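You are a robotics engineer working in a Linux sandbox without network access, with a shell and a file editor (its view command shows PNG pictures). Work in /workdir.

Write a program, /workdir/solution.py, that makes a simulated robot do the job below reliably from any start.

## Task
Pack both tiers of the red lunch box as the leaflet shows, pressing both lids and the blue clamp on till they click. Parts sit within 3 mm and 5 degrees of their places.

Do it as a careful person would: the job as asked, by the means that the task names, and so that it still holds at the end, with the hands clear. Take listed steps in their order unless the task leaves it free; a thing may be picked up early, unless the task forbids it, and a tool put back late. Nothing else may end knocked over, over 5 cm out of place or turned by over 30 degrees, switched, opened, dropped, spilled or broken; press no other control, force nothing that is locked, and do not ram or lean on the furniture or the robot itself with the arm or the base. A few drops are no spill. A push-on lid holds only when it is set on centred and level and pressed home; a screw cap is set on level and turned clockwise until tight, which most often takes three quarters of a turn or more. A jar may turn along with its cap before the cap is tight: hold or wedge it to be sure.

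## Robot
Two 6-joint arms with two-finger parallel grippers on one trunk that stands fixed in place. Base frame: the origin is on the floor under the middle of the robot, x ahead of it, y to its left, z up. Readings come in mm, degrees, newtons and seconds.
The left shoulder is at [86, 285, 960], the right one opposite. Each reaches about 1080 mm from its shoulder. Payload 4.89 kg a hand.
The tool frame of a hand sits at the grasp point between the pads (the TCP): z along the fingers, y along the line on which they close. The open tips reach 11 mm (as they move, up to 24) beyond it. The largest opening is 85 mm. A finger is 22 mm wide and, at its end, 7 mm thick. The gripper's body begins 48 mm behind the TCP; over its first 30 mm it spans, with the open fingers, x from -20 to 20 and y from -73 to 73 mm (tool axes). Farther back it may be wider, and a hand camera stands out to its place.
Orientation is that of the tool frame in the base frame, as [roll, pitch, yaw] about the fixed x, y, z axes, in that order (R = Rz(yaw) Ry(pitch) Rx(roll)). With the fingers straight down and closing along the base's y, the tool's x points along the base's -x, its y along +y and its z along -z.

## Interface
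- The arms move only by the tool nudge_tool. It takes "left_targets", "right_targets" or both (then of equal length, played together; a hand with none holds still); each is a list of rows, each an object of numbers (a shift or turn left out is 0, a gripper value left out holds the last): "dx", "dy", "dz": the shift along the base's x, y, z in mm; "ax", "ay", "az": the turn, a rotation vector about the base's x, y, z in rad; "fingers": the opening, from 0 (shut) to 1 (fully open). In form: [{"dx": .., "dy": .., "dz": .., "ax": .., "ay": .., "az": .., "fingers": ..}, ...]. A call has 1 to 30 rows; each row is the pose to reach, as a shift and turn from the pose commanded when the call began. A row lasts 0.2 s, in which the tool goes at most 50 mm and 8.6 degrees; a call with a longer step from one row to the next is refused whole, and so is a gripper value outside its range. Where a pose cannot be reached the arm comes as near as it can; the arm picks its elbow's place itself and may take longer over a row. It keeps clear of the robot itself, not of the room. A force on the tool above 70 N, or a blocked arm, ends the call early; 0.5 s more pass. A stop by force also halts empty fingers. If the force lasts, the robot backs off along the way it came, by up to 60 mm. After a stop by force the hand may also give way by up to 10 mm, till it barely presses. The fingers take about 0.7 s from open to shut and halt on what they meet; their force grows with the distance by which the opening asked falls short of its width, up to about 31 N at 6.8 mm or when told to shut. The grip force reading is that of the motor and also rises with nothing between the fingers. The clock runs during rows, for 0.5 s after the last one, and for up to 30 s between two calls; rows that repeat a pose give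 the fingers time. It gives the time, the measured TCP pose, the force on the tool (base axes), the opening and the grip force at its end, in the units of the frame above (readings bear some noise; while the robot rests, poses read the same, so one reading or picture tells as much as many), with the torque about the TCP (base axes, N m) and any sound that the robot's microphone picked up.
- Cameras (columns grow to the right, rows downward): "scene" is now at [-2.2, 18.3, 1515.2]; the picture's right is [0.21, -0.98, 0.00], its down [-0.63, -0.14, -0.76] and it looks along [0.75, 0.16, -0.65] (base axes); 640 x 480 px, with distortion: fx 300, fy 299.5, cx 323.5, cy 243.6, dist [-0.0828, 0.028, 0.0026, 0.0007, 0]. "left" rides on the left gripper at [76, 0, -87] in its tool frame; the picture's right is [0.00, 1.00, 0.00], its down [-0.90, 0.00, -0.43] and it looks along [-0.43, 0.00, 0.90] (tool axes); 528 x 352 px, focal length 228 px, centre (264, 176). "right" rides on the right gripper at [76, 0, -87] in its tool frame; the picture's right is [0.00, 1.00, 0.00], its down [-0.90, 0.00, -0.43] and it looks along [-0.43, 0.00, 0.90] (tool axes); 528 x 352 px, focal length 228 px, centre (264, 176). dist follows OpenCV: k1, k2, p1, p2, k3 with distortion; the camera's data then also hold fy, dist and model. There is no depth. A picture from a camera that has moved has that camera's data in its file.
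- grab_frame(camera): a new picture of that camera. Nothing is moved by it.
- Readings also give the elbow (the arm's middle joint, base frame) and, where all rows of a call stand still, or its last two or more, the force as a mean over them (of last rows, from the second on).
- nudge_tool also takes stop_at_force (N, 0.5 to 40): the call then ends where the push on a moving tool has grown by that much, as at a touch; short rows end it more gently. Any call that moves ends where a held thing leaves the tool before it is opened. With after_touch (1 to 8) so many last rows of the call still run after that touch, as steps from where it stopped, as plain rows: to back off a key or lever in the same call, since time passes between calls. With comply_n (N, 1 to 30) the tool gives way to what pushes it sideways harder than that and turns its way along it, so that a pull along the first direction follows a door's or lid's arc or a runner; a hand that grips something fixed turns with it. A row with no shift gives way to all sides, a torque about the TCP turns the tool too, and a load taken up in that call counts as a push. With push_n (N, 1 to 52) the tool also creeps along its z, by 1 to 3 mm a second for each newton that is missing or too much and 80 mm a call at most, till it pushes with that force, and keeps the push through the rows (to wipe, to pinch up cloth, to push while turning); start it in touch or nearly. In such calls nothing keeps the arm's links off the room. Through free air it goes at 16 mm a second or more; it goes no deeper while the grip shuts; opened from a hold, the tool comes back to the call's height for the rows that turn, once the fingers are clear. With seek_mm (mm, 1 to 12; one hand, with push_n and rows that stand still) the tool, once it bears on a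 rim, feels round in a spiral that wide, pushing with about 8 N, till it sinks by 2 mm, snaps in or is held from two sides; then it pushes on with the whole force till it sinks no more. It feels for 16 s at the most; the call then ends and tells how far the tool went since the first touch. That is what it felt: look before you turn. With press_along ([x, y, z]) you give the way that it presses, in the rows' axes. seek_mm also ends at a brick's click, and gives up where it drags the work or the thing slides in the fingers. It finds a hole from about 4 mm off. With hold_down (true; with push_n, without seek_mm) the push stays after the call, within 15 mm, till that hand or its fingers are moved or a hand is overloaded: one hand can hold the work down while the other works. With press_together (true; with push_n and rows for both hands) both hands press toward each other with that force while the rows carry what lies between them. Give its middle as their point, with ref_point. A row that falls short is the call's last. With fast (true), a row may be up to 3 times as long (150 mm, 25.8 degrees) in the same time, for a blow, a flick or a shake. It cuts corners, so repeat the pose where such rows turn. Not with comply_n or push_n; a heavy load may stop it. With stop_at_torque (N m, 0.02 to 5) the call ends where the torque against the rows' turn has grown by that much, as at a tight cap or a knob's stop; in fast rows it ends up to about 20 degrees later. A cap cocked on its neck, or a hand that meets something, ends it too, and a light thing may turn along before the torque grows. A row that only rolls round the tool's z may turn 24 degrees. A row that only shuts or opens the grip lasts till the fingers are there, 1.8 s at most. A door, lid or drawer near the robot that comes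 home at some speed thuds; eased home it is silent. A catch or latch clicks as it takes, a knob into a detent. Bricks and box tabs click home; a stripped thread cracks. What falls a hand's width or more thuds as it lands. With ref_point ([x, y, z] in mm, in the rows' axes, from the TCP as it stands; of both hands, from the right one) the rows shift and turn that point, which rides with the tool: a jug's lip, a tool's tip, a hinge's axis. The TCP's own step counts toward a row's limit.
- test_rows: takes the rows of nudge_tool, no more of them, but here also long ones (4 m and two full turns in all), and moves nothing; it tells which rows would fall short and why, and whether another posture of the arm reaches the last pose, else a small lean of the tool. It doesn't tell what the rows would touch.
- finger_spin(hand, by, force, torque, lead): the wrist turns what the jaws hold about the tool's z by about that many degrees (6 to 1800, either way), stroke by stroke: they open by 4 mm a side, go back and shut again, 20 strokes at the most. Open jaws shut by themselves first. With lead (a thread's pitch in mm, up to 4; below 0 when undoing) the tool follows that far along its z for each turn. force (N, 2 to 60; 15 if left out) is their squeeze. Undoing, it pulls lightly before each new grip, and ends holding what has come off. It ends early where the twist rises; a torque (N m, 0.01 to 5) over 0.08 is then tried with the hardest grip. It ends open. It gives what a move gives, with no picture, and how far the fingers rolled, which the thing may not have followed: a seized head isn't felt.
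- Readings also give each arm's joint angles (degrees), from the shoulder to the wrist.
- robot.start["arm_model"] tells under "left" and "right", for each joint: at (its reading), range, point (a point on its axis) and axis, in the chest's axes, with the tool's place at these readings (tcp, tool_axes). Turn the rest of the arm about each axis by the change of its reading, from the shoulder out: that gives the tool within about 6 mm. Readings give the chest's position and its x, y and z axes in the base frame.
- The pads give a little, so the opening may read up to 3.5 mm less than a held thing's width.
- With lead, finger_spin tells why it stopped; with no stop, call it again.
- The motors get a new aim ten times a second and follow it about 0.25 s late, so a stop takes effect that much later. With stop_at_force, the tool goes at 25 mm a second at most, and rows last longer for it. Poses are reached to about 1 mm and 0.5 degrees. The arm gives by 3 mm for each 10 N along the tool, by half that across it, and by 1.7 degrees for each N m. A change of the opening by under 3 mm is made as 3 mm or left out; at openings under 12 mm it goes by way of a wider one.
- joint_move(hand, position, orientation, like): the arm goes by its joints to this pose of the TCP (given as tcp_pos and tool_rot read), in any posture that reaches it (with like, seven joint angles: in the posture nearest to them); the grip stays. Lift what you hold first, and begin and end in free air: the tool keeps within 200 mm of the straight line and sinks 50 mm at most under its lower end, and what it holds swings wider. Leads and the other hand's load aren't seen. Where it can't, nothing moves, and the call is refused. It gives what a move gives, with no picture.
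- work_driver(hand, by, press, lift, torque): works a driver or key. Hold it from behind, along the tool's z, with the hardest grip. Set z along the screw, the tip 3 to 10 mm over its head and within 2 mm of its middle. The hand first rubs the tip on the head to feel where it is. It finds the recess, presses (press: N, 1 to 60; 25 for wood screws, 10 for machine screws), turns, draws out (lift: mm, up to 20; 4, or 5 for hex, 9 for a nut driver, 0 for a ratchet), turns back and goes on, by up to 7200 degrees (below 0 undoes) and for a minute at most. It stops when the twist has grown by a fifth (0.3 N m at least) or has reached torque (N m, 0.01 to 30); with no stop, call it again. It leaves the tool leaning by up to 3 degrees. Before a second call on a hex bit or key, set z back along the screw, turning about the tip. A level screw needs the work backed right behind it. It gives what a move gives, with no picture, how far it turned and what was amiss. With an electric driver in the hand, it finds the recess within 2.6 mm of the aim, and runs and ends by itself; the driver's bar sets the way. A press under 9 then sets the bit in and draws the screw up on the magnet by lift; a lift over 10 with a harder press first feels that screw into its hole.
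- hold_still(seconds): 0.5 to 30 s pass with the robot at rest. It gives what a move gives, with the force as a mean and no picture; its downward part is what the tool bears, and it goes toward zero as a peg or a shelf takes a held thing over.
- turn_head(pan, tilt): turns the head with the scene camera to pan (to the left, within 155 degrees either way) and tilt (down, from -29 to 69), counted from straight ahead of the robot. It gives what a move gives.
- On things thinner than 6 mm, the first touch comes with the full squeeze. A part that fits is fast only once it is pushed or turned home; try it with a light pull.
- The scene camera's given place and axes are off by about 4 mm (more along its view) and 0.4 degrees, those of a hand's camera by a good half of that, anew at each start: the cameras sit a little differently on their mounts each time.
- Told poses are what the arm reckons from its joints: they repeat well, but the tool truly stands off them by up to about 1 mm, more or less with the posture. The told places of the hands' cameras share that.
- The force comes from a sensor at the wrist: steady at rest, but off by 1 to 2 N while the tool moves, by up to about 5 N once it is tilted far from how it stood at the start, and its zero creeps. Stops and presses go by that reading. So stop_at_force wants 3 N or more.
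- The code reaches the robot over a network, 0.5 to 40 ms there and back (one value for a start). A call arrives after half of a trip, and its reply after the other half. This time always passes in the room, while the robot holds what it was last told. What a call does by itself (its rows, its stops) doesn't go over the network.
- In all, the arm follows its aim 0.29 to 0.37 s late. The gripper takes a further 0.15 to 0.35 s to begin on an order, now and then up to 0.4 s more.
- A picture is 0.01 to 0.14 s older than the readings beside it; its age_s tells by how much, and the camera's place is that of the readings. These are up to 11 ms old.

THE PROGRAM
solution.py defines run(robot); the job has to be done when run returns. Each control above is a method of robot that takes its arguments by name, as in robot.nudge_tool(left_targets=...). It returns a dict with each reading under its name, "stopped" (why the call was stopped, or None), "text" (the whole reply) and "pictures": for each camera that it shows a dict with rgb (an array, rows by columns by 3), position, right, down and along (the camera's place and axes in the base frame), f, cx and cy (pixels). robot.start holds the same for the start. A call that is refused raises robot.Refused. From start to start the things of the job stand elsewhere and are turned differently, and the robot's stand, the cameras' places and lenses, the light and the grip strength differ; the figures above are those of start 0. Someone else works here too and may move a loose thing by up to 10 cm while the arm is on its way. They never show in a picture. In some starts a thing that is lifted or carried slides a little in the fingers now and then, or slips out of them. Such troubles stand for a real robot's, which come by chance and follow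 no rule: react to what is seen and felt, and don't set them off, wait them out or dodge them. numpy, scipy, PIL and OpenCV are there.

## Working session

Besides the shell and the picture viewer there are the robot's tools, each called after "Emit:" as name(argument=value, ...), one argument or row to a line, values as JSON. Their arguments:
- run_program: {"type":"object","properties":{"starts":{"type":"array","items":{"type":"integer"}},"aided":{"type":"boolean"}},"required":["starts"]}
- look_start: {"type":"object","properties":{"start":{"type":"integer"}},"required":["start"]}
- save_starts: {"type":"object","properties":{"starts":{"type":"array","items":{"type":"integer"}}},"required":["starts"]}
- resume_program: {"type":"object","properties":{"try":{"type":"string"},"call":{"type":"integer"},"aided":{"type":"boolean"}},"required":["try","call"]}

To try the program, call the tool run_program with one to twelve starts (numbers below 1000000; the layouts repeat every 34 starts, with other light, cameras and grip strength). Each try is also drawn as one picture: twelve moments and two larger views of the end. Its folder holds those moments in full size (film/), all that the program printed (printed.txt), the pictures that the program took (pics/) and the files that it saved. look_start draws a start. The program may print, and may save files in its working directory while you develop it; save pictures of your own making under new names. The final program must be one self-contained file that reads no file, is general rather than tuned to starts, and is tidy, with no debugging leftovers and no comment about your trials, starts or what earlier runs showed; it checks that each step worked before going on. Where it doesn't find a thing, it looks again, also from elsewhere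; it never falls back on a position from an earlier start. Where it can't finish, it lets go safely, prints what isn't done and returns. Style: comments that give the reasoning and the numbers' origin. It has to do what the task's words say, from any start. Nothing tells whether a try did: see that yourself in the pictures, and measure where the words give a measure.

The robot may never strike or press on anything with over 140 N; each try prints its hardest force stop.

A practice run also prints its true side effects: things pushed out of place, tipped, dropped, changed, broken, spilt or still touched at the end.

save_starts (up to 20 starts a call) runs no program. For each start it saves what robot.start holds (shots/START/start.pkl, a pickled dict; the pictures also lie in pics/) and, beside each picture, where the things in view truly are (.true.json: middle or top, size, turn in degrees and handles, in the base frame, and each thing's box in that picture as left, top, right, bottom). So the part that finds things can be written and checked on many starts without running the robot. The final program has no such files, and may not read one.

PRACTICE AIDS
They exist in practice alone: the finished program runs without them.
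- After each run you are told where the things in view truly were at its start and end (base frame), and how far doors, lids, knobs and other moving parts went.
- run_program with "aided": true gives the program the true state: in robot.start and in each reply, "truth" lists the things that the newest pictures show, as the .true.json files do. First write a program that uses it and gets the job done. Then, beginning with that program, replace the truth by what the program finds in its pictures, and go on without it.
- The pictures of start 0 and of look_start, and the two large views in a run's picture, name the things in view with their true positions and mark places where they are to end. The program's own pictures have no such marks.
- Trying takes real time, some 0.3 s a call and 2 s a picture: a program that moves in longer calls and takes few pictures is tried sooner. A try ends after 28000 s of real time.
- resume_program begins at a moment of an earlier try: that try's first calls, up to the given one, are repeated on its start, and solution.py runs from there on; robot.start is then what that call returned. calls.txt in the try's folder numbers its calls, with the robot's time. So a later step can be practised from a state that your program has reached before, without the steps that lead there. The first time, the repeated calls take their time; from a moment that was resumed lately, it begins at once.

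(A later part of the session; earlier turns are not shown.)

```bash
cd /workdir; cat src/f_plan.py
```

```text
# ------------------------------------------------------------------ planning

Grip = collections.namedtuple('Grip', 'tool width ask cost')
Move = collections.namedtuple('Move', 'cost arm grip start goal')
MAKESHIFT = 6           # a rigid part can swivel in a grip of this cost, which is only good for a detour


def pinch(spot, axis, width, ask, depths, lean, cost=0.0, offsets=(0,)):
    """Grips that close along an axis on a spot of a part and come from up to `lean` off
    its top.  The tips go a depth past the spot, and the pads sit an offset beside it."""
    grips = []
    for sign, a, depth, offset in itertools.product((1, -1), range(-lean, min(lean + 1, 180), 10), depths, offsets):
        fingers = turn(axis * a) @ -(Y if axis is Z else Z)
        thumb = np.cross(sign * axis, fingers)
        place = spot + fingers * (depth - tip_reach(ask or width)) + thumb * offset
        grips.append(Grip(pose(place, np.c_[thumb, sign * axis, fingers]), width, ask,
                          cost + (depths[0] - depth) / 5 + abs(offset) / 6))
    return grips


def food_pinches(shape, asks, depths):
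    """Long food is held by its ends, where the box leaves room for the fingers, or else by
    its sides.  `asks` are the openings for its three axes; the fingers start at least 4 mm
    farther out, since they do not make small steps as asked."""
    return [grip for axis, half, ask, cost in zip((X, Y, Z), shape.half, asks, (0, 4, 4))
            for grip in pinch(0 * Z, axis, max(2 * half, ask + 4.2 - SNUG), ask, depths, 180, cost,
                              (0, -2.5, 2.5, -5, 5) if axis is X else (0, -9, 9))]


def wall_pinches():
    return [grip for side in (-1, 1)
            for spot, axis, cost in (((0, 50.5, 13), Y, 0), ((40, 50.5, 13), Y, 2), ((-40, 50.5, 13), Y, 2),
                                     ((84.5, 0, 13), X, 4))
            for grip in pinch(side * np.array(spot) * (1, 1, side), axis, 3, 0, (10,), 30, cost)]


def divider_pinches():
    """Lying flat, it offers only the 5 mm by which its flanges stand up from the plate.
    The corners of the pads can take one of them."""
    return pinch(9 * Z, Y, 2.9, 0, (10,), 40, 0, (0, -20, 20)) + [
        grip for spot in block((-47.25, 47.25), (-3.5, 3.5), [0]) for grip in pinch(spot, X, 2.1, 0, (0,), 90, 12, (-11, 11))]


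@functools.cache
def grips_for(shape):
    """Rigid parts get the full squeeze.  Soft food would be crushed by that, so the fingers
    only close by as much as makes it push back with 1 to 2 N, ten times its weight.  Toast and
    tomatoes are stiff: half a millimetre does that, and a whole one would bring on 20 N."""
    grips = {
        BOX: wall_pinches,
        TIER: wall_pinches,
        DIVIDER: divider_pinches,
        INNER_LID: lambda: pinch(-0.5 * Z, Y, 6, 0, (5, 2, -1), 30) + pinch(-0.5 * Z, X, 60, 0, (5, 2, -1), 30, 8),
        LID: lambda: [grip for x in (-42.5, 42.5) for axis, width, cost in ((Y, 26, 0), (X, 52, 6))
                      for grip in pinch((x, 0, 5.5), axis, width, 0, (4.5, 2, -1), 30, cost)],
        CLAMP: lambda: (pinch(47.5 * Z, Y, 8, 0, (7.5, 5, 2), 60)
                        + pinch(47.5 * Z, X, 50, 0, (7, 4.5, 2), 90, 6, (0, -3, 3))),
        ROLL: lambda: food_pinches(ROLL, (49.2, 30.4, 28.8), (10, 6, 3)),
        TOAST: lambda: food_pinches(TOAST, (52.1, 23.2, 20.3), (6.5, 3.5, 1, -2)),
        OMELETTE: lambda: food_pinches(OMELETTE, (37.9, 18.6, 22.4), (8, 5, 2, -1)),
        SAUSAGE: lambda: food_pinches(SAUSAGE, (40, 13.6, 13.6), (6, 3.5)),
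        SALAD: lambda: pinch(11 * Z, Y, 45, 42, (14, 8), 70),
        STEW: lambda: pinch(11 * Z, Y, 45, 42, (14, 8), 70),
        TOMATO: lambda: pinch(0 * Z, Y, 24.6, 23.4, (7.5, 4), 40, 0, (0, -2, 2, -4, 4)),
        BROCCOLI: lambda: pinch(0 * Z, X, 23.8, 19, (8, 4), 180, 0, (0, -2, 2, -4, 4)),
    }[shape]()
    own = shape.skin[:, :3].astype(np.float32)
    return [grip for grip in grips
            if all(hand_gap(grip.tool, grip.width + play, own, 2) > 1.4 for play in (5, 16))]


def starts_for(thing):
    """The poses, each with a cost, in which the thing may be taken."""
    if thing.shape.form == 'round':
        return [(place, 0) for place in twins(thing.shape, thing.pose)]
    if thing.shape is DIVIDER and thing.tilt < 5:
        # Far out the hand has to lean; this light part tips to suit the pads as they close.
        top = pose(Z * (thing.shape.half[2] - 9))
        return [(thing.pose @ top @ pose(axes=turn(X * a)) @ inverse(top), abs(a)) for a in (0, -10, 10, -20, 20)]
    return [(thing.pose, 0)]


class End:
    """One end of a move by one arm: what it costs to hold a part in any of these poses."""

    def __init__(self, arm, space, shape, options, grips, taking):
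        self.arm, self.space, self.grips, self.taking = arm, space, grips, taking
        self.places, costs = map(np.array, zip(*options))
        self.tools = self.places[:, None] @ np.array([grip.tool for grip in grips])
        bottoms = (self.places[:, 2, :3] @ shape.corners.T).min(1) + self.places[:, 2, 3]
        raised = self.tools.copy()
        raised[..., 2, 3] += space.lift(bottoms)[:, None]
        # The tips swing down as they close; they stay 1.8 mm over what the part rests on.
        tips = np.array([hand_corners(round(grip.ask or grip.width))[:16] for grip in grips])
        lowest = np.einsum('pgk,gck->pgc', self.tools[..., 2, :3], tips).min(-1) + self.tools[..., 2, 3]
        self.least = np.where(lowest > bottoms[:, None] + 1.8,
                              costs[:, None] + np.maximum(arm.strain(self.tools), arm.strain(raised)), np.inf)

    def best(self, index, limit):
        """The lowest cost with one of the grips, if it is under the limit, and the pose for it."""
        result, grip = (np.inf, None), self.grips[index]
        # The fingers need room to come down; in opening or closing they may just brush something.
        coming, after = (grip.width + SNUG, grip.ask or grip.width)[::1 if self.taking else -1]
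        for k in np.argsort(self.least[:, index]):
            if self.least[k, index] >= min(limit, result[0]):
                break
            gap = self.space.shaft(self.arm, self.tools[k, index], coming)
            room = self.space.gap(self.arm, self.tools[k, index], after, 4) if gap > 0 else -9
            cost = self.least[k, index] + 9 * np.exp(-gap / 2.5) + 2 * np.exp(-room) - 0.11 if room > -1 else np.inf
            if cost < result[0]:
                result = (cost, self.places[k])
        return result


def best_move(arms, thing, goals, here, there, seating=False):
    """The best way to take a thing to one of the goals, or None.  `here` and `there`
    are the spaces at the two ends."""
    grips = [grip for grip in grips_for(thing.shape) if not seating or grip.cost < MAKESHIFT]
    best = Move(60, None, None, None, None)
    # After mishaps the costs are shuffled a little, so as not to try the same thing for ever.
    shuffle = functools.partial(np.random.default_rng(thing.mishaps).uniform, 0, 2 * max(thing.mishaps - 1, 0))
    for arm in arms:
        take = End(arm, here, thing.shape, [(place, cost + shuffle()) for place, cost in starts_for(thing)], grips, True)
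        put = End(arm, there, thing.shape, [(place, cost + shuffle()) for place, cost in goals], grips, False)
        own, put_least = np.array([grip.cost + shuffle() for grip in grips]), put.least.min(0)
        bounds = own + take.least.min(0) + put_least
        for index in np.argsort(bounds):
            if bounds[index] >= best.cost - 0.1:
                break
            taking, start = take.best(index, best.cost - own[index] - put_least[index])
            putting, goal = put.best(index, best.cost - own[index] - taking)
            if own[index] + taking + putting < best.cost:
                best = Move(own[index] + taking + putting, arm, grips[index], start, goal)
    return best if best.arm else None


def hand_down(points):
    """Tool poses with the fingers straight down at these points."""
    tools = np.tile(pose(axes=turn(Y * 180)), points.shape[:-1] + (1, 1))
    tools[..., :3, 3] = points
    return tools


def spare_reach(arm, points):
    """By how much the arm could stretch farther, with its fingers straight down there."""
    return FULL_STRETCH - posture(arm.sign, hand_down(points))[0]


def free_spots(table, thing, arms, takers, keep_clear=()):
    """For each arm a few roomy spots near the thing that one of the takers reaches too."""
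    room = table.room(table.without(thing, table.board) + list(keep_clear))
    points = MAP + Z * (TABLE + 60)
    merit = np.minimum(room, thing.shape.radius + 45) - np.linalg.norm(MAP[..., :2] - thing.middle[:2], axis=2) / 40
    merit += np.minimum(np.max([spare_reach(arm, points) for arm in takers], axis=0) - 40, 0)
    merit[room < length(thing.shape.half[:2]) + 5] = -np.inf
    spots = []
    for arm in arms:
        left = merit + np.minimum(spare_reach(arm, points) - 40, 0)
        for _ in range(2):
            spot = MAP[np.unravel_index(np.argmax(left), left.shape)]
            if left.max() > -30 and all(length(spot - other) > 20 for other in spots):
                spots.append(spot)
            left[np.linalg.norm(MAP - spot, axis=2) < 60] = -np.inf
    return spots


def resting_goals(table, thing, spots):
    """Poses in which the thing may be set down on the spots: upright if possible, else on
    a side.  Then its top had better face the robot, as the hand will have to come from
    there, and another way than now, where it could not be righted."""
    goals, shape = [], thing.shape
    rolls = {0: 0}
    if shape.form == 'long' or (shape in (DIVIDER, CLAMP) and thing.tilt > 45):
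        rolls = {0: 0, 90: 15, -90: 15, 180: 30}
    elif shape is BROCCOLI:
        rolls = {0: 0, TOPPLED: 15, 90: 17, 180: 30}
    for spot, yaw, roll in itertools.product(spots, range(0, 360, 30), rolls):
        axes = turn(Z * yaw) @ turn(X * roll)
        height = table.ground(spot) - (shape.corners @ axes[2]).min()
        again = roll and angle(axes[:, 2], thing.pose[:3, 2]) < 40
        goals.append((pose(spot + Z * height, axes), rolls[roll] + 12 * max(axes[0, 2] + 0.5 * bool(roll), 0) + 8 * again))
    return goals


def nearer_box(table, arms, places):
    """The nearest free pose of the box in which the arms reach all its places, and the
    food that lies there.  A big part has to be reached by an arm that can fetch it."""
    box = table.of(BOX)[0]
    food = [thing for thing in table.things if thing.shape.form != 'flat' and not thing.packed]
    room = table.room(table.without(box, *food))
    options = np.array([pose(box.middle + shift, turn(Z * yaw) @ box.pose[:3, :3])
                        for shift in block(np.arange(-200, 41, 10), np.arange(-160, 161, 10), [0])
                        for yaw in range(-90, 91, 15)])
    spare = np.full(len(options), np.inf)
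    for place in places:
        points = options[:, :3] @ place.local[:, 3] + Z * (place.level - TABLE + 2 * place.shape.half[2] + 45)
        points[:, 2] += 60 * (place.shape is CLAMP)
        fetchers = [arm for arm in arms if place.shape.form != 'flat' or place.shape is DIVIDER
                    or any(spare_reach(arm, thing.middle) > -60 for thing in table.of(place.shape))]
        spare = np.minimum(spare, np.max([spare_reach(arm, points) for arm in fetchers or arms], axis=0))
    rim = np.einsum('pij,nj->pni', options[:, :3, :3], block(np.linspace(-86, 86, 9), np.linspace(-54, 54, 7), [0]))
    cells = np.clip(((rim + options[:, None, :3, 3] - MAP[0, 0])[..., :2] / CELL).round().astype(int), 0, np.array(room.shape) - 1)
    gaps = room[cells[..., 0], cells[..., 1]].min(1)
    local = np.einsum('pji,pnj->pni', options[:, :3, :3], np.array([thing.middle for thing in food]) - options[:, None, :3, 3])
    in_way = (np.abs(local[..., :2]) < BOX.half[:2] + np.array([thing.shape.radius + 4 for thing in food])[:, None]).all(-1)
    travel = np.linalg.norm(options[:, :3, 3] - box.middle, axis=1) + 30 * np.linalg.norm(options[:, :3, 0] - box.pose[:3, 0], axis=1)
    cost = travel + 60 * in_way.sum(1) + 4 * np.maximum(18 - gaps, 0) + np.where(spare > 15, 0, 300 - 10 * spare) + 1e4 * (gaps < 8)
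    cost[np.argmin(travel)] = 0 if spare[np.argmin(travel)] > 5 else 1e3
    best = np.argmin(cost)
    return options[best], [thing for thing, near in zip(food, in_way[best] & (travel[best] > 1)) if near]


class Fitting:
    """Feels a rigid part into its place.  It weighs many guesses at how far the part is off
    (along, across, turned) by how well they explain where it has borne so far."""

    # Spots where a part can bear, mirrored to all four corners: x, y, the direction in which
    # it is then too far off, its play that way, and how much too high it then stays.
    PLUG = ((82, 40, 1, 0, 1, 6), (74, 48, 0, 1, 1, 6))
    SPOTS = {DIVIDER: ((48, 7, 1, 0, 0.6, 42), (47, 7, 0, 1, 0.45, 32)),      # the box's rim, its ribs
             CLAMP: ((53, 14, -1, 0, 1, 92), (54, 14, 0, 1, 1, 31))}          # the lid, the box's lugs

    def __init__(self, shape):
        signs = block((-1, 1), (-1, 1), [1])[:, [0, 1, 0, 1, 2, 2]]
        spots = (np.array(self.SPOTS.get(shape, self.PLUG))[:, None] * signs).reshape(-1, 6)
        x, y, nx, ny, self.play, self.heights = spots.T
        self.spots, self.slopes = spots[:, :2], np.array([nx, ny, np.radians(x * ny - y * nx)])
        self.random = np.random.default_rng(0)
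        self.guesses = self.random.standard_t(4, (6000, 3)) * (0.7, 0.7, 0.35)
        self.doubt = self.random.uniform(0.5, 1.2, (6000, 1))       # about the play

    def bearing(self, offset):
        return (self.guesses + offset) @ self.slopes > self.play * self.doubt

    def next_offset(self, offset, above, lever):
        """The best offset to try after the part, at this one, bore so high at this spot."""
        bearing = self.bearing(offset)
        height = (bearing * self.heights).max(1)
        spots = np.where((bearing & (self.heights == height[:, None]))[..., None], self.spots, np.nan)
        apart = np.fmax(np.fmax(np.fmin.reduce(spots, 1) - lever, lever - np.fmax.reduce(spots, 1)), 0)
        likely = 0.05 + np.exp(-((apart / (0.2 * np.abs(self.spots).max(0) + 2)) ** 2).sum(1) / 2)
        weights = np.where(height > 0, likely * (0.1 + np.exp(-((height - above) / 6) ** 2)), 0.01)
        self.guesses = self.random.choice(self.guesses, len(weights), p=weights / weights.sum())
        self.guesses += self.random.normal(size=self.guesses.shape) * (0.12, 0.12, 0.06)    # the box may shift a little
        return max(-self.guesses[:200], key=lambda trial: np.mean(~self.bearing(trial).any(1)))
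```

```bash
cd /workdir; cat src/e_arm.py
```

```text
# ---------------------------------------------------------------------- arms

FULL_STRETCH = 808      # upper arm and forearm are 425 and 392 long; the elbow stays a little bent
ROOMY = 18              # clearance that is enough for travelling
WARY = TABLE + 140      # below this height the hand comes down slowly: the tallest part is 115 high
OPEN = 85
SNUG = 3                # how much wider than a part the fingers have to open at least
SLACK = 0.6             # least grip force on food; empty fingers read up to 0.2


def posture(sign, tools):
    """For tool poses: the arm's stretch, its last joint's angle, and points along its
    wrist and forearm.  The lengths are those of the robot's arm model."""
    shoulder = np.array([60, 420 * sign, 960])
    fingers, thumb = tools[..., :3, 2], tools[..., :3, 0]
    wrist = tools[..., :3, 3] - 242 * fingers - shoulder
    radius = np.maximum(np.hypot(wrist[..., 0], wrist[..., 1]), 135)
    swing = np.arctan2(wrist[..., 1], wrist[..., 0]) + sign * np.arcsin(134 / radius)
    aside = np.stack([-np.sin(swing), np.cos(swing), 0 * swing], -1)
    link = unit(np.cross(fingers, aside))
    joint = wrist - 100 * link
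    forearm = joint + 134 * sign * aside
    roll = np.degrees(np.arctan2((thumb * np.cross(link, fingers)).sum(-1), -(thumb * link).sum(-1)))
    links = np.stack([joint, (joint + forearm) / 2] + [forearm * share for share in (1, 0.87, 0.74)], -2)
    return np.linalg.norm(forearm, axis=-1), roll, links + shoulder


def blend(a, b, step=40, winding=0):
    """Poses from a to b, each at most a step and 7.5 degrees after the last.  The turn
    is split into a lean and a turn about the vertical, so what is level at both
    ends stays level on the way."""
    lean = turn_vector(turn_onto(b[2, :3], a[2, :3]))
    yaw = heading(b[:3, :3] @ (a[:3, :3] @ turn(lean))[0]) + winding
    shift = b[:3, 3] - a[:3, 3]
    count = int(max(length(shift) / step, (abs(yaw) + length(lean)) / 7.5)) + 1
    return [pose(a[:3, 3] + t * shift, turn(Z * yaw * t) @ a[:3, :3] @ turn(lean * t))
            for t in np.arange(1, count + 1) / count]


def block_gap(points, blocks, gap):
    """The least distance from the points to the blocks, if it is under the given gap."""
    for x0, x1, y0, y1, z0, z1 in blocks:
        x, y, z = points[:, (points[2] > z0 - gap) & (points[2] < z1 + gap)]
        apart = np.maximum.reduce([x0 - x, x - x1, y0 - y, y - y1, z0 - z, z - z1])
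        gap = min(gap, apart.min(initial=gap))
    return float(gap)


@functools.lru_cache(maxsize=256)
def hand_corners(opening):
    return np.vstack([block((x0, x1), (-y1, y1), (z0, z1)) for x0, x1, _, y1, z0, z1 in hand_blocks(opening)])


def hand_gap(tool, opening, points, gap=ROOMY):
    local = moved(inverse(tool).astype(np.float32), points).T
    local[1] = np.abs(local[1])
    return block_gap(local[:, (np.abs(local[0]) < 94 + gap) & (local[1] < 85 + gap)], hand_blocks(opening), gap)


class Space:
    """The room that the table and some things leave for an arm.  Where a part is taken
    or set down, the floor is what it rests on and the rim what it has to be lifted over."""

    def __init__(self, table, things, floor=TABLE, rim=TABLE):
        self.table, self.rim = table, rim
        self.middles = np.array([thing.middle for thing in things]).reshape(-1, 3)
        self.radii = np.array([thing.shape.radius for thing in things])
        self.clouds = []
        for thing in things:
            cloud, up = thing.cloud(), thing.shape.skin[:, 3:] @ thing.pose[2, :3]
            cloud = cloud[(up > -0.9) & (cloud[:, 2] > floor + 1) & ((up < 0.9) | (thing is not table.board))]
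            self.clouds.append(cloud[np.argsort(cloud[:, 2])].astype(np.float32))

    def lift(self, bottom):
        """How far a part with its bottom at this height goes straight up to be free."""
        return np.maximum(self.rim + 12 - bottom, 25)

    def points(self, around, radius):
        """The things' surface points near these places and not far below them."""
        apart = np.linalg.norm(self.middles[:, None] - around, axis=2).min(1) - self.radii
        lowest = around[:, 2].min() - radius
        return np.vstack([np.empty((0, 3), np.float32)]
                         + [cloud[np.searchsorted(cloud[:, 2], lowest):]
                            for cloud, near in zip(self.clouds, apart < radius + 60) if near])

    def headroom(self, points):
        return float((points[:, 2] - self.table.ground(points)).min())

    def gap(self, arm, tool, opening, enough=ROOMY):
        """The clearance of the hand and the arm from the things, up to what is enough."""
        corners = moved(tool, hand_corners(opening))
        links = posture(arm.sign, tool)[2]
        thick = 62      # the wrist's housings reach this far from their axes
        gap = min(enough, self.headroom(links) - thick) if self.headroom(corners) > -0.5 else -9
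        if gap > 0:
            near = self.points(links, thick + gap)
            gap = min([gap] + [np.linalg.norm(near - link, axis=1).min(initial=1e3) - thick for link in links])
        return hand_gap(tool, opening, self.points(corners, gap), gap) if gap > 0 else gap

    def shaft(self, arm, tool, opening, enough=12):
        """The clearance at a pose and on the way straight up from it."""
        for height in (0, 14, 30):
            enough = self.gap(arm, shifted(tool, Z * height), opening, enough) if enough > 0 else enough
        return enough

    def widest(self, arm, tool, width):
        """The opening that leaves the fingers as much room outside as toward the part."""
        return max((width + 2 * play for play in (1.5, 2, 3, 4, 5, 6.5, 8)), key=lambda opening: min(
            (opening - width) / 2, self.shaft(arm, tool, opening) + (opening - width) / 8))

    def load_gap(self, shape, place, enough=ROOMY):
        """The clearance of a part's bounding block."""
        corners = moved(place, shape.corners)
        local = moved(inverse(place), self.points(corners, enough)).T
        return block_gap(local, [np.c_[-shape.half, shape.half].ravel()], min(enough, self.headroom(corners)))


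class Arm:
    """One arm with its gripper and camera, and the part that it holds."""

    def __init__(self, robot, side, table):
        self.robot, self.side, self.table = robot, side, table
        self.sign = 1 if side == 'left' else -1
        self.load = self.hold = self.grip = None    # the held part, its pose in the tool frame, the grip
        self.clicked = False
        self.bias = 0.0                             # added to its heights; found by touching the table
        self.read(robot.start)
        self.aim = self.tool
        self.camera = Camera(robot.start['pictures'][side], self.tool)
        self.parking = pose((450, 560 * self.sign, 1050), turn(Y * 180))

    def read(self, reply):
        def value(name):
            return np.array(reply[f'{self.side}_{name}'], float)

        self.tool = pose(value('tcp_pos') + Z * self.bias,
                         Rotation.from_euler('xyz', value('tool_rot'), degrees=True).as_matrix())
        self.force, self.torque = value('contact_force'), 1000 * value('ft_torque')
        self.opening, self.squeeze = float(value('width')), float(value('grasp_force'))
        self.clicked |= any(sound in str(reply.get('heard')) for sound in ('snap', 'click'))
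        if self.load:
            self.load.pose = self.tool @ self.hold

    def sense(self, count=4):
        """Force, torque (N mm) and grip force at rest, as means that even out their noise."""
        readings = []
        for _ in range(count):
            self.read(self.robot.hold_still(seconds=0.5))
            readings.append((self.force, self.torque, self.squeeze))
        return [np.mean(values, 0) for values in zip(*readings)]

    def space(self):
        return Space(self.table, self.table.without(self.load))

    def strain(self, tools):
        """A cost for leaning and for nearing the arm's limits; infinite beyond them."""
        stretch, roll, _ = posture(self.sign, tools)
        lean = np.degrees(np.arccos(np.clip(-tools[..., 2, 2], -1, 1)))
        cost = (lean / 20) ** 2 + np.maximum(stretch - 780, 0) / 20 + np.maximum(np.abs(roll) - 120, 0) / 40
        return np.where((stretch < FULL_STRETCH) & (np.abs(roll) < 165) & (lean < 63), cost, np.inf)

    # ---- moving

    def nudge(self, poses, opening, **options):
        """One call of the robot's tool; returns why it was stopped, if it was."""
        rows = []
        for target in poses + poses[-1:]:
            values = np.r_[target[:3, 3] - self.aim[:3, 3],
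                           np.radians(turn_vector(target[:3, :3] @ self.aim[:3, :3].T))]
            rows.append(dict(zip(('dx', 'dy', 'dz', 'ax', 'ay', 'az'), values.tolist())))
            if opening is not None:
                rows[-1]['fingers'] = float(np.clip((opening - 0.4) / OPEN, 0, 1))
        try:
            reply = self.robot.nudge_tool(**{f'{self.side}_targets': rows}, **options)
        except self.robot.Refused as refusal:
            raise Mishap(f'a move was refused ({refusal})') from refusal
        self.read(reply)
        return reply['stopped'] or ''

    def play(self, poses, opening=None, pressing=False, **options):
        """Goes through the poses and comes to rest; returns whether a touch ended it early.
        Unless the tool is pressing, the next move counts from where it is measured."""
        target, alarms = poses[-1], 0
        while poses:
            batch, poses = poses[:20], poses[20:]       # 20 rows stay under half a turn
            stopped = self.nudge(batch, opening, **options)
            self.aim = batch[-1] if pressing and not stopped else self.tool
            if ('force' in stopped and 'stop_at_force' in options) or (stopped and opening is not None):
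                return True
            if 'left the tool' in stopped and alarms < 4 and self.load and self.feels_load():
                # The pads only lost touch for a moment: go on from here.
                alarms += 1
                here = int(np.argmin([np.linalg.norm((tool - self.aim)[:3] * (300, 300, 300, 1)) for tool in batch]))
                poses = blend(self.aim, batch[here]) + batch[here + 1:] + poses
            elif stopped:
                raise Mishap(f'the {self.side} arm was {stopped}')
        if not pressing and length(self.tool[:3, 3] - target[:3, 3]) > 6:
            raise Mishap(f'the {self.side} arm fell short')
        return False

    def go(self, target, step=25, **options):
        """Moves straight, so many mm in a row."""
        return self.play(blend(self.aim, target, step), **options)

    def rise(self, height):
        self.play(self.within_reach(blend(self.aim, shifted(self.aim, Z * height), 15)))

    def set_fingers(self, opening, rows=3):
        """The call is repeated if it ends early, as it does when the pads lose touch for a moment."""
        if abs(opening - self.opening) > 1:
            for _ in range(6):
                if not self.play([self.aim] * rows, opening):
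                    break

    def close_on(self, grip):
        """Grips a part; returns whether the fingers hold it.  A gentle grip starts slack and is
        taken anew, a bit tighter each time, since the fingers make no steps under 3 mm."""
        if not grip.ask:
            self.set_fingers(0)
            # The pads give by up to 3.5 mm.
            return max(grip.width - 3.5, grip.width / 2) < self.opening < grip.width + 1.6
        for tighter in np.arange(0, 2.2, 0.3):
            self.set_fingers(grip.ask - tighter, 6)
            if self.sense()[2] > SLACK:
                return True
            self.set_fingers(grip.width + SNUG)
        return False

    def feels_load(self):
        return self.sense()[2] > SLACK / 2 if self.grip.ask else self.opening > self.grip.width / 2

    def within_reach(self, poses):
        """The poses, drawn in toward the shoulder where they are too far."""
        poses = np.array(poses)
        for _ in range(4):
            stretch, _, links = posture(self.sign, poses)
            inward = unit((links[:, -1] - links[:, -2]) * (1, 1, 0))
            poses[:, :3, 3] += inward * np.maximum(stretch - FULL_STRETCH, 0)[:, None]
        return list(poses)

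    def clearance(self, space, tool):
        opening = round(self.opening)
        gap = min(space.gap(self, tool, opening), space.headroom(moved(tool, hand_corners(opening))))
        return min(gap, space.load_gap(self.load.shape, tool @ self.hold)) if self.load else gap

    def clear_above(self, tool):
        """The lowest pose over this one that is within reach and has room all round."""
        space = self.space()
        poses = self.within_reach([shifted(tool, Z * height) for height in range(0, 200, 10)])
        return next((tool for tool in poses if self.clearance(space, tool) >= ROOMY), poses[-1])

    def travel(self, target):
        """Goes up, across and down, as low as there is room, turning the way that
        the wrist's last joint allows."""
        space, start = self.space(), self.aim
        tight = min(self.clearance(space, start), self.clearance(space, target), 8) - 1
        for level in np.arange(min(start[2, 3], max(target[2, 3], WARY)), 1200, 25):
            ends = [shifted(end, Z * max(level - end[2, 3], 0)) for end in (start, target)]
            for winding in (0, -360, 360):
                across = self.within_reach(ends[:1] + blend(*ends, 40, winding))
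                roll = posture(self.sign, np.array(across))[1]
                if np.abs(np.diff(roll)).max() > 90 or np.abs(roll).max() > 173:
                    continue
                up, down = (self.within_reach(blend(*pair)) for pair in ((start, ends[0]), (ends[1], target)))
                if (all(self.clearance(space, tool) >= ROOMY for tool in across)
                        and all(self.clearance(space, tool) > tight for tool in up + down)):
                    high = [tool for tool in down if tool[2, 3] > min(WARY, ends[1][2, 3] - 3)]
                    self.play(up + across + high)
                    self.creep(down[len(high):])
                    return
        raise Mishap(f'the {self.side} arm has no free way')

    def creep(self, poses):
        """Goes slowly down to where someone may have put something since the last look."""
        start = self.aim
        if poses and self.play(poses, stop_at_force=10):
            self.go(start)
            raise Mishap(f'the {self.side} hand met something that has been moved')

    def park(self):
        if length(self.tool[:3, 3] - self.parking[:3, 3]) > 10:
            self.travel(self.parking)

    # ---- looking

    def look(self):
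        """A picture from where the hand is."""
        rgb = self.robot.grab_frame(camera=self.side)['pictures'][self.side]['rgb']
        return View(rgb, self.camera, self.tool, self.opening)

    def viewpoint(self, eye, course, slant, ray=Z):
        """The tool pose in which a ray of the camera starts at the eye, and runs with this
        heading at this angle from straight down."""
        ray = self.camera.mount[:3, :3] @ ray
        axes = turn(Z * course) @ turn(Y * (180 - slant)) @ turn_onto(ray, Z)
        return pose(eye - axes @ self.camera.mount[:3, 3], axes)

    def lookout(self, axes, thing):
        """A low tool pose with this attitude, from which one end of a big part shows beyond the fingers."""
        camera, way = axes @ self.camera.mount[:3], unit(axes[:, 0] * (1, 1, 0))
        end = thing.middle + Z * thing.shape.half[2] + way * ((thing.corners() - thing.middle) @ way).max()
        ray = camera[:, :3] @ (0, -0.45, 1)
        return pose(end + 125 * ray / ray[2] - camera[:, 3], axes)

    def viewpoints(self, thing, count, distance):
        """Tool poses from which much of the thing shows, from different sides."""
        space, others = self.space(), self.table.without(thing)
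        rays = unit(np.array([(0, -0.18, 1), (0, 0.1, 1)]))     # over the fingers or between them
        options = []
        for course, slant, ray in itertools.product(range(0, 360, 30), (22, 34, 46), rays):
            sight = turn(Z * course) @ turn(Y * -slant) @ -Z
            tool = self.viewpoint(thing.middle - distance * sight, course, slant, ray)
            strain = float(self.strain(tool))
            if strain < 9 and self.clearance(space, tool) >= ROOMY:
                seen = seen_skin(thing, View(None, self.camera, tool, self.opening), others, thing.shape.sparse)[1]
                options.append((tool, sight, seen, strain, float(posture(self.sign, tool)[1])))
        chosen, roll = [], posture(self.sign, self.tool)[1]

        def worth(option):
            _, sight, seen, strain, its_roll = option
            new = seen & ~np.any([other[2] for other in chosen] + [~seen], axis=0)
            apart = min([1.0] + [angle(sight, other[1]) / 50 for other in chosen])
            return (new.sum() + seen.sum() * apart) / (1 + strain / 20 + abs(its_roll - roll) / 1500)

        while options and len(chosen) < count:
            chosen.append(options.pop(int(np.argmax([worth(option) for option in options]))))
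        return [option[0] for option in sorted(chosen, key=lambda option: abs(option[4] - roll))]

    def look_at(self, thing, count=2, farther=0):
        """Pictures of the thing from several sides, from where it fills a fifth or more of their height."""
        self.set_fingers(OPEN)
        views = []
        for extra in (0, 50, 100):
            for tool in self.viewpoints(thing, count - len(views), 150 + thing.shape.radius + farther + extra):
                self.travel(tool)
                views.append(self.look())
            if len(views) == count:
                break
        return views
```

```bash
cd /workdir; cat src/d_table.py
```

```text
# -------------------------------------------------------- what is on the table

CELL = 4.0              # of the maps of the table
MAP = block(np.arange(460, 1100, CELL), np.arange(-800, 840, CELL), [0]).reshape(160, -1, 3)
STOCK = ((BOX, 1), (LID, 1), (TIER, 1), (INNER_LID, 1), (CLAMP, 1), (DIVIDER, 1), (SALAD, 1), (STEW, 1),
         (OMELETTE, 2), (TOAST, 2), (ROLL, 3), (TOMATO, 2), (SAUSAGE, 2), (BROCCOLI, 2))
FOUND = 0.3             # the least support of a thing that is really there
SURE = 0.5              # food that is fitted rightly in close views mostly has more
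TOPPLED = 62            # the tilt of a floret that lies on its side
FLORET_RESTS = np.array([np.eye(3), turn(X * 180)] + [turn(Z * a) @ turn(X * TOPPLED) for a in range(0, 360, 10)])
# What the edges leave open: a roll is nearly round, and toast may be fitted to its neighbour's edge.
SESAME_TRIALS = {shape: np.array([pose(axes=turn(X * a) @ turn(Z * b)) @ pose(shift)
                                  for a in range(0, 360, step) for b in (0, 180) for shift in shifts])
                 for shape, step, shifts in ((ROLL, 2, [0 * X]),
                                             (TOAST, 90, block(np.arange(-2, 2.1), np.arange(-6, 6.1, 0.75), [0])))}
OUTLINED = 0.42         # the same for the weakest support of a big part


def orientations(shape, fallen):
    """The ways in which such a part may lie, coarsely; symmetric ones only once."""
    if shape in (TOMATO, BROCCOLI):
        return [np.eye(3)]
    if shape.form == 'round':
        return [np.eye(3)] + [turn(Z * a) @ turn(X * b) for a in range(0, 360, 20) for b in (15, 30, 50, 81)]
    if shape.form == 'long':
        rolls = [0] if shape is SAUSAGE else range(0, 180, 15)
        leans = [turn(Y * b) @ turn(X * c) for b in (-30, -15, 0, 15, 30) for c in rolls] + [turn(Y * 90)]
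        return [turn(Z * a) @ lean for a in range(0, 180, 12) for lean in leans]
    leans = [np.eye(3)]
    if fallen:
        leans += [turn(axis * b) for axis in (X, Y) for b in (-25, -12, 12, 25)]
        leans += [turn(axis * b) for axis in (X, Y) for b in (-90, 90)] + [turn(X * 180)]
    return [turn(Z * a) @ lean for a in range(0, 180, 6) for lean in leans]


def twins(shape, place):
    """The poses in which the part lies just the same."""
    return [place @ pose(axes=turn(Z * a)) for a in range(0, 360, 15 if shape.form == 'round' else 180)]


def mismatch(shape, a, b):
    """The angle between two orientations, leaving aside what looks the same."""
    if shape.form == 'round':
        return angle(a[:3, 2], b[:3, 2])
    if shape is SAUSAGE:
        return 90 - abs(90 - angle(a[:3, 0], b[:3, 0]))
    agreement = (a[:3, :3] * b[:3, :3]).sum(0)
    flips = np.array([(1, 1, 1), (-1, -1, 1), (1, -1, -1), (-1, 1, -1)])[:4 if shape.form == 'long' else 2]
    return float(np.degrees(np.arccos(np.clip(((flips @ agreement).max() - 1) / 2, -1, 1))))


def squared(axes):
    """The nearest orientation with one of the part's own axes upright."""
    k = np.argmax(np.abs(axes[2]))
    return turn_onto(axes[:, k] * np.sign(axes[2, k]), Z) @ axes


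def intrusion(thing, others):
    """How deep food in this pose would cut into what is packed."""
    points, depths = moved(thing.pose, np.vstack([thing.shape.sparse[:, :3] * share for share in (1, 0.5)])), [0]
    for other in others:
        if other.packed and 'flat' not in (thing.shape.form, other.shape.form):
            planes = other.shape.planes[0]
            depths.append(-(moved(inverse(other.pose), points) @ planes[:, :3].T + planes[:, 3]).max(1).min())
    return max(depths)


class Table:
    """The table and all things on it, as learned from pictures."""

    def __init__(self):
        self.edge = None        # points along the table's edge
        self.inside = None      # map: distance from that edge
        self.board = None
        self.things = []

    def of(self, shape):
        return [thing for thing in self.things if thing.shape is shape]

    def without(self, *things):
        return [thing for thing in self.things if thing not in things]

    def ground(self, points):
        """The height of the table or the board under the points."""
        return TABLE + 2 * BOARD.half[2] * (self.board.covers(points) if self.board else 0 * points[..., 0])

    def floor(self, thing, points):
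        """The height at which the thing would rest at these points.  A small one may
        have fallen into any of the box's parts, a big one onto the box."""
        if thing.packed or thing.shape is BOARD:
            return thing.level + 0 * points[..., 0]
        level, small = self.ground(points), thing.shape.radius < 60
        for other in self.things:
            if other.shape in FLOORS and (small or other.packed):
                height = FLOORS[other.shape] - other.shape.half[2] if small else other.shape.half[2]
                level = np.maximum(level, (other.middle[2] + height) * other.covers(points))
        return level

    def room(self, things):
        """A map of the distance to these things, the board's edge and the table's."""
        taken = ((self.inside == 0) | (np.abs(self.board.inset(MAP)) < 2)).astype(np.uint8)
        for thing in things:
            cells = ((thing.corners() - MAP[0, 0])[:, 1::-1] / CELL).round().astype(np.int32)
            cv2.fillConvexPoly(taken, cv2.convexHull(cells), 1)
        return ndimage.distance_transform_edt(1 - taken) * CELL

    def space(self, thing, place, ignored=()):
        """The space around a thing when it is in this pose."""
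        others = self.without(thing, *ignored)
        there = Thing(thing.shape, place)
        rim = max([other.corners()[:, 2].max() for other in others
                   if other.shape.form == 'flat' and other.shape is not LEAFLET and other.covers(there.middle)] + [TABLE])
        return Space(self, others, there.corners()[:, 2].min(), rim)

    # ---- searching

    def evidence(self, view, shape, others):
        """Per pixel, how much it looks like the shape and whether it counts at all:
        known things of a similar colour say nothing about what is behind them."""
        value = view.colour(shape.colour)
        alike = {shape.colour}.union(*[group for group in LOOK_ALIKES if shape.colour in group])
        label = np.full_like(value, 2)
        view.paint(label, self.edge, 0)
        for other in sorted(others, key=lambda thing: thing.corners()[:, 2].min()):
            known = other.shape is LEAFLET or other.shape.colour in alike or shape is BOARD
            for points in other.shape.outline:
                if other.shape in FLOORS:       # nor do its walls; only its opening shows anything
                    view.paint(label, moved(other.pose, points), 2)
                    points = points[points[:, 2] == points[:, 2].max()]
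                view.paint(label, moved(other.pose, points), 2 if known else int(other.shape is BOARD))
        label = cv2.dilate(label, disc(3))
        if shape is TOAST:
            value = np.where(label == 1, np.maximum(view.colour('crust'), value // 4), value)
        weight = view.free * (label < 2)
        return np.dstack([value / np.float32(255) * weight, weight]).astype(np.float32)

    @staticmethod
    def votes(points, views, images):
        """The share of views in which each point has the colour; near views count more."""
        total = 0
        for view, image in zip(views, images):
            nearness = 300 ** 2 / ((points - view.eye) ** 2).sum(-1, keepdims=True)
            total = total + view.read(image, view.project(points)) * nearness
        return total[..., 0] / (total[..., 1] + 0.15)

    def candidates(self, thing, views, images, radius):
        """Spots around the thing where there is a patch of its colour and size."""
        shape = thing.shape
        apart = np.linalg.norm(MAP[..., :2] - thing.middle[:2], axis=2)
        allowed = (self.inside > 0) & (apart < radius + shape.radius)
        points = MAP[allowed]
        points[:, 2] = self.floor(thing, points) + np.percentile(shape.skin[:, 2], 70) + shape.half[2]
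        votes = np.zeros(allowed.shape)
        votes[allowed] = self.votes(points, views, images)
        size = np.sqrt(shape.half[0] * shape.half[1]) / CELL
        inner, outer = (ndimage.gaussian_filter(votes, k * size) / (ndimage.gaussian_filter(1.0 * allowed, k * size) + 0.01)
                        for k in (0.5, 1.3))
        votes = inner - outer
        peaks = (votes == ndimage.maximum_filter(votes, int(2.2 * shape.half[:2].mean() / CELL) | 1))
        peaks &= (votes > max(0.02, 0.3 * votes.max())) & allowed
        spots = MAP[peaks][np.argsort(-votes[peaks])]
        spots[:, 2] = self.floor(thing, spots) + shape.half[2]
        return spots

    def rough_poses(self, shape, views, images, spot, fallen):
        """The poses near a spot that best keep the shape within its colour in all views."""
        cell = float(np.clip(shape.radius / 22, 1.5, 4))
        span = np.array([1.3 * shape.radius + 12] * 2 + [shape.radius + 12 if fallen else shape.half[2] + 16])
        count = (2 * span / cell).astype(int)
        grid = self.votes(np.indices(count).transpose(1, 2, 3, 0) * cell + spot - span, views, images)
        axes = np.array(orientations(shape, fallen))
        points = shape.sparse[:60 if len(axes) > 400 else 150, :3] @ axes.transpose(0, 2, 1)
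        places = np.tile(spot, (len(axes), 1))
        steps = block((-1, 0, 1), (-1, 0, 1), (-1, 0, 1) if fallen else (0,))
        for stride in (4, 4, 2, 2, 1):
            trials = places[:, None] + steps * stride * cell
            cloud = trials[:, :, None] + points[:, None]
            floor = self.ground(cloud) if fallen else spot[2] - shape.half[2]
            sunk = (floor - cloud[..., 2]).max(-1)
            lift = np.maximum(sunk, 0) if fallen else sunk
            cloud[..., 2] += lift[..., None]
            trials[..., 2] += lift
            index = np.clip(((cloud - spot + span) / cell + 0.5).astype(int), 0, count - 1)
            merit = ndimage.gaussian_filter(grid, stride / 3)[index[..., 0], index[..., 1], index[..., 2]].mean(-1)
            places, merit = trials[np.arange(len(axes)), merit.argmax(1)], merit.max(1)
            keep = np.argsort(-merit)[:max(90, 2 * len(axes) // 3)]
            axes, points, places = axes[keep], points[keep], places[keep]
        poses = []
        for candidate in sorted(map(pose, places, axes), key=lambda place: -self.overlap(shape, place, views, images)):
            if len(poses) < 5 and all(mismatch(shape, candidate, other) > 20 for other in poses):
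                poses.append(candidate)
        return poses

    @staticmethod
    def overlap(shape, place, views, images):
        """The pixels of its colour that a shape would cover, less the other ones."""
        total = 0.0
        for view, image in zip(views, images):
            cover = np.zeros(image.shape[:2], np.uint8)
            for points in shape.outline:
                view.paint(cover, moved(place, points), 1)
            x, y, wide, high = cv2.boundingRect(cover)
            window = np.s_[y:y + high, x:x + wide]
            total += image[window][cover[window] > 0].sum(0) @ (2.5, -1)
        return total

    def settled(self, thing):
        """The nearest pose in which the thing lies flat on what is under it."""
        axes = np.eye(3) if thing.shape.form == 'round' else squared(thing.pose[:3, :3])
        if thing.shape is BROCCOLI:
            axes = FLORET_RESTS[np.argmax(FLORET_RESTS[:, :, 2] @ thing.pose[:3, 2])]
        elif thing.shape is ROLL and abs(axes[2, 0]) < 0.5:
            # It is round enough to stay turned about its length.
            rolled = heading((axes.T @ thing.pose[:3, :3])[1:, 1])
            axes = axes @ turn(X * rolled * (abs(rolled) > 4.5))
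        depth = (thing.shape.corners @ axes[2]).min()
        return pose(np.r_[thing.middle[:2], self.floor(thing, thing.middle) - depth], axes)

    def may_lean(self, thing, others):
        """Whether the thing is close enough to another, or to the board's edge, to lean on it."""
        cloud = thing.cloud()
        near = [other.cloud() for other in others if other is not self.board and not other.packed
                and length(other.middle - thing.middle) < other.shape.radius + thing.shape.radius + 3]
        return (any(cKDTree(points).query(cloud)[0].min() < 3 for points in near)
                or np.abs(self.board.inset(cloud)).min() < 3)

    def refine(self, thing, views, others, starts):
        """Fits the thing from each of the poses and keeps the best.  Lying flat is
        likelier than leaning, and can be measured better, so it gets a bonus: a
        large one where there is nothing to lean on."""
        def attempt(start, prior, reaches, if_flat):
            thing.pose = start
            if prior is RESTING:
                thing.pose = self.settled(thing)
            fit([thing], views, [prior], others, reaches)
            cloud = thing.cloud()
            under = thing.level if thing.packed else self.ground(cloud)
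            sunk = np.minimum(under - cloud[:, 2], np.abs(self.board.inset(cloud))).max()
            score = support(thing, views, others) / (1 + max(intrusion(thing, others) - 2.5, 0) / 2)
            # Nothing here is thin enough to prop a part up by less than 3 mm.
            propped = np.abs(thing.corners() - moved(self.settled(thing), thing.shape.corners))[:, 2].max() > 3
            bonus = 1 if propped else if_flat * (1 if prior is not RESTING or self.may_lean(thing, others) else 1.3)
            if thing.shape in SESAME:
                bonus *= 1 + strewn(thing.shape, np.array(twins(thing.shape, thing.pose)), views, others).max() / 3
            return score * bonus / (1 + max(sunk - 1.5, 0) / 8), score, thing.pose

        def best(results):
            _, thing.score, thing.pose = max(results, key=lambda result: result[0])

        top = thing.pose[:3, 2]
        best([attempt(start, leeway(6, 12), (6, 4, 3, 2, 1.5), 1.08) for start in starts])
        reaches = (1.5, 1.5) if thing.shape is TOAST else (4, 3, 2, 1.5)
        best([attempt(start, prior, reaches, bonus) for start in self.right_side_up(thing, views, others, top)
              for prior, bonus in ((leeway(4, 8), 0.7), (RESTING, 1.08))])

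    def right_side_up(self, thing, views, others, top):
        """The outline does not tell which side of a food is its top.  These are its
        poses with z through the top; `top` is what was believed so far."""
        if thing.shape is TOMATO:
            return [pose(thing.middle)]
        if thing.shape is BROCCOLI:
            merit = crowned(thing, views, others, FLORET_RESTS[:, :, 2])
            return [pose(thing.middle, FLORET_RESTS[k]) for k in {0, np.argmax(merit)}]
        if thing.shape in SESAME:
            poses = np.vstack([start @ SESAME_TRIALS[thing.shape] for start in (thing.pose, self.settled(thing))])
            flat = np.cos(4 * np.arctan2(poses[:, 2, 1], poses[:, 2, 2]))
            aside = np.linalg.norm(poses[:, :3, 3] - thing.middle, axis=1)
            likely = 0.05 * flat + (0.25 if thing.packed else 0.07) * poses[:, :3, 2] @ top - aside / 60
            return [poses[np.argmax(strewn(thing.shape, poses, views, others) + likely)]]
        if thing.shape.form != 'long' and thing.shape is not DIVIDER:
            return [thing.pose]
        if thing.shape is SAUSAGE:
            return [pose(thing.middle, turn(Z * heading(thing.pose[:3, 0])) @ turn(Y * (angle(thing.pose[:3, 0], Z) - 90)))]
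        sides = [thing.pose @ pose(axes=turn(X * a)) for a in (0, 90, 180, 270)]
        # Top and bottom look alike; one that tumbled points away from where it came from.
        likely = top + Z + 0.3 * unit(thing.middle - (self.board.middle if thing.origin is None else thing.origin))
        return [max(sides[k::2], key=lambda side: side[:3, 2] @ likely) for k in range(1 + (thing.shape is OMELETTE))]

    def search(self, like, views, others, count=1, radius=1e4, fallen=False):
        """Up to `count` things like this one within a radius of it, the surest first."""
        shape, found = like.shape, []
        images = [self.evidence(view, shape, others) for view in views]
        for spot in self.candidates(like, views, images, radius)[:count + 5]:
            best = sorted((k for k, view in enumerate(views) if view.read(view.free, view.project(spot)) > 0),
                          key=lambda k: length(views[k].eye - spot))[:6]
            if not best:
                continue
            close = [views[k] for k in best]
            starts = self.rough_poses(shape, close, [images[k] for k in best], spot, fallen or shape.form != 'flat')
            thing = copy.copy(like)
            self.refine(thing, close, others, starts + [pose(spot, like.pose[:3, :3])])
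            found.append(thing)
            if sum(thing.score > 0.6 for thing in found) >= count:
                break
        kept = []
        for thing in sorted(found, key=lambda thing: -thing.score):
            if thing.score > FOUND and all(length(thing.middle - other.middle) > 1.5 * shape.half.min() + 3
                                           for other in kept + others if other.shape.form == shape.form):
                kept.append(thing)
        return kept[:count]

    # ---- keeping track

    def shift(self, thing, place):
        """Notes a thing's new pose.  What is packed goes along with the box's parts."""
        motion = place @ inverse(thing.pose)
        for other in self.things:
            if other is thing or (other.packed and thing.packed and thing.shape in FLOORS):
                other.pose = motion @ other.pose

    def follow(self, base, views, *ignored):
        """Measures a part of the box again; returns whether it is still about where it was."""
        others, results = self.without(base, *ignored), []
        for shift in (0 * X, 10 * X, -10 * X, 10 * Y, -10 * Y, 35 * X, -35 * X):
            again = Thing(base.shape, base.pose @ pose(shift))
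            fit([again], views, [RESTING], others, (9, 6, 4, 3, 2, 1.5))
            score = weakest_support(again, views, others)
            results.append((score - 0.14 * (length(again.middle - base.middle) > 3), again.pose))
            if score > 0.62:
                break
        base.score, place = max(results, key=lambda result: result[0])
        if base.score > OUTLINED:
            self.shift(base, place)
        return base.score > OUTLINED

    def locate(self, thing, views, radius):
        """Finds a thing again within a radius of where it was; returns whether it did."""
        others, again = self.without(thing), copy.copy(thing)
        # An edge may be taken for one beside it: the other side of a rim, or a neighbour's.
        step = 6 if thing.shape.form == 'flat' else 4 * thing.packed
        self.refine(again, views, others, [thing.pose @ pose(step * way) for way in (0 * X, X, -X, Y, -Y) if step or not way.any()])
        again.score += 0.02
        found = self.search(thing, views, others, 1, radius, fallen=again.score < 0.45)
        best = max([again] + found, key=lambda other: other.score)
        if best.score < SURE and thing.shape.form == 'long' and len(views) < 5:
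            best = max(best, self.comb(best if best.score > FOUND else thing, views, others), key=lambda other: other.score)
        if best.score > FOUND:
            thing.score = best.score
            self.shift(thing, max(twins(thing.shape, best.pose), key=lambda twin: twin[:3, 0] @ thing.pose[:3, 0]))
        return best.score > FOUND

    def comb(self, like, views, others):
        """Tries many poses around a thing by their edges alone.  Colour can mislead: toast
        has that of the board, and rice in the shade that of the table."""
        trials = []
        for shift, yaw in itertools.product([0 * X] + [turn(Z * a) @ X * 9 for a in range(0, 360, 60)], range(0, 180, 20)):
            trial = copy.copy(like)
            trial.pose = pose(like.middle + shift, turn(Z * yaw))
            trial.pose = self.settled(trial)
            fit([trial], views, [RESTING], others, (8, 5, 3, 2))
            trials.append((support(trial, views, others), trial.pose))
        self.refine(trial, views, others, [place for _, place in sorted(trials, key=lambda result: -result[0])[:3]])
        return trial

    def notice(self, views, subject):
        """Checks that the other things in view are still where they were."""
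        if subject.packed and subject.shape is not BOX:
            self.follow(max((thing for thing in self.without(subject) if thing.packed and thing.shape in FLOORS),
                            key=lambda thing: thing.middle[2]), views)
        for thing in self.without(subject)[2:]:
            others = self.without(thing)
            if not thing.packed and in_view(thing, views, others) and support(thing, views, others) < 0.15:
                self.locate(thing, views, 120)

    # ---- the first survey

    def patch(self, colour, views, height, allowed):
        """The largest patch of a colour on a level plane, as a rectangle on the map."""
        images = [np.dstack([view.colour(colour) / 255 * view.free, view.free]).astype(np.float32) for view in views]
        mask = (self.votes(MAP + Z * height, views, images) > 0.55) & allowed
        labels, count = ndimage.label(ndimage.binary_opening(ndimage.binary_fill_holes(mask), disc(15)))
        if not count:
            raise Trouble(f'nothing of the colour "{colour}" is in view')
        return labels == 1 + np.argmax(np.bincount(labels.ravel())[1:])

    def find_furniture(self, views):
        """Finds the table's edges, the board and the leaflet."""
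        top = np.zeros(MAP.shape[:2], np.uint8)
        bare = np.argwhere(self.patch('table', views, TABLE, True))
        cv2.fillConvexPoly(top, cv2.convexHull(bare[:, ::-1].astype(np.int32)), 1)
        self.inside = ndimage.distance_transform_edt(np.pad(top, 1))[1:-1, 1:-1] * CELL
        self.edge = MAP[self.inside == CELL] + Z * TABLE

        wood = MAP[self.patch('wood', views, TABLE + 12, self.inside > 8)]
        middle, _, yaw = cv2.minAreaRect(wood[:, :2].astype(np.float32))
        self.board = self.best_resting(BOARD, views, [pose((*middle, TABLE + 6), turn(Z * (yaw + a)))
                                                      for a in (0, 90)])

        # The leaflet stands at the back and faces the robot: try all places there.
        white = [np.dstack([(view.colour('white') / 255 - view.colour('table') / 255) * view.free, view.free])
                 .astype(np.float32) for view in views]
        sheet = block(np.linspace(-200, 200, 17), [0], (-143, -135, -156, -164)) @ turn(X * 30)
        signs = np.tile((1, 1, -1, -1), 17)     # white above its lower edge, table below
        starts = [pose((x, y, TABLE + LEAFLET.half[2]), turn(Z * (yaw - 90)))
                  for x in range(980, 1200, 8) for y in range(-300, 301, 12) for yaw in (-8, -4, 0, 4, 8)]
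        merit = self.votes(np.array([moved(start, sheet) for start in starts]), views, white) @ signs
        self.things = [self.board, self.best_resting(LEAFLET, views, [starts[np.argmax(merit)]])]

    @staticmethod
    def best_resting(shape, views, starts):
        things = [Thing(shape, start) for start in starts]
        for thing in things:
            fit([thing], views, [RESTING], reaches=(12, 8, 5, 3, 2))
            thing.score = support(thing, views, [])
        return max(things, key=lambda thing: thing.score)

    def find_stock(self, views, stock=STOCK):
        """Looks for the parts that are still missing; returns the names of those not found."""
        missing = []
        for shape, count in stock:
            for fallen in (False, True) if shape.form == 'flat' else (True,):
                if len(self.of(shape)) < count:
                    self.things += self.search(Thing(shape, pose()), views, self.things,
                                               count - len(self.of(shape)), fallen=fallen)
            missing += [shape.name] * (count - len(self.of(shape)))
        return missing

    def face_box(self, views):
        """Turns the box's x toward the end that has the pale ribs for the divider."""
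        box = self.of(BOX)[0]

        def paleness(place):
            points = moved(place, block((17.5, 34.2), (-46.5, 46.5), np.arange(-12, 13, 2)))
            colours = []
            for view in views:
                pixels = view.project(points)
                seen = (view.read(view.free, pixels) > 0) & ~hidden(points, view.eye, self.things)
                colours.append(view.read(view.rgb, pixels[seen]))
            red, green, _ = np.vstack(colours).T
            return np.mean(green / np.maximum(red, 20))

        box.pose = max(twins(BOX, box.pose), key=paleness)

    def calibrate(self, all_views):
        """Finds each camera's mounting errors from all the things in its views together."""
        for camera in dict.fromkeys(view.camera for view in all_views):
            views = [view for view in all_views if view.camera is camera]
            things = [thing for thing in self.things if thing.shape is not LEAFLET
                      and sum(view.read(view.free, view.project(thing.middle)) for view in views) > 1]
            priors = []
            for thing in things:
                flat = self.settled(thing)
                resting = mismatch(thing.shape, flat, thing.pose) < 0.5
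                thing.pose = flat if resting else thing.pose
                priors.append(RESTING if resting else leeway(4, 6))
            fit(things, views, priors, self.without(*things), (4, 3, 2, 1.5), camera)

    def take_stock(self, views):
        """Finds everything.  The big parts first serve to calibrate the cameras,
        which the search for the small ones needs."""
        self.find_furniture(views)
        self.find_stock(views, STOCK[:4])
        self.calibrate(views)
        self.things = self.things[:2]
        missing = self.find_stock(views)
        self.calibrate(views)
        return missing


# The heights of the floors over the bottoms of these parts.
FLOORS = {BOX: 4.0, INNER_LID: 2.5, TIER: 8.7, LID: 9.7}
```

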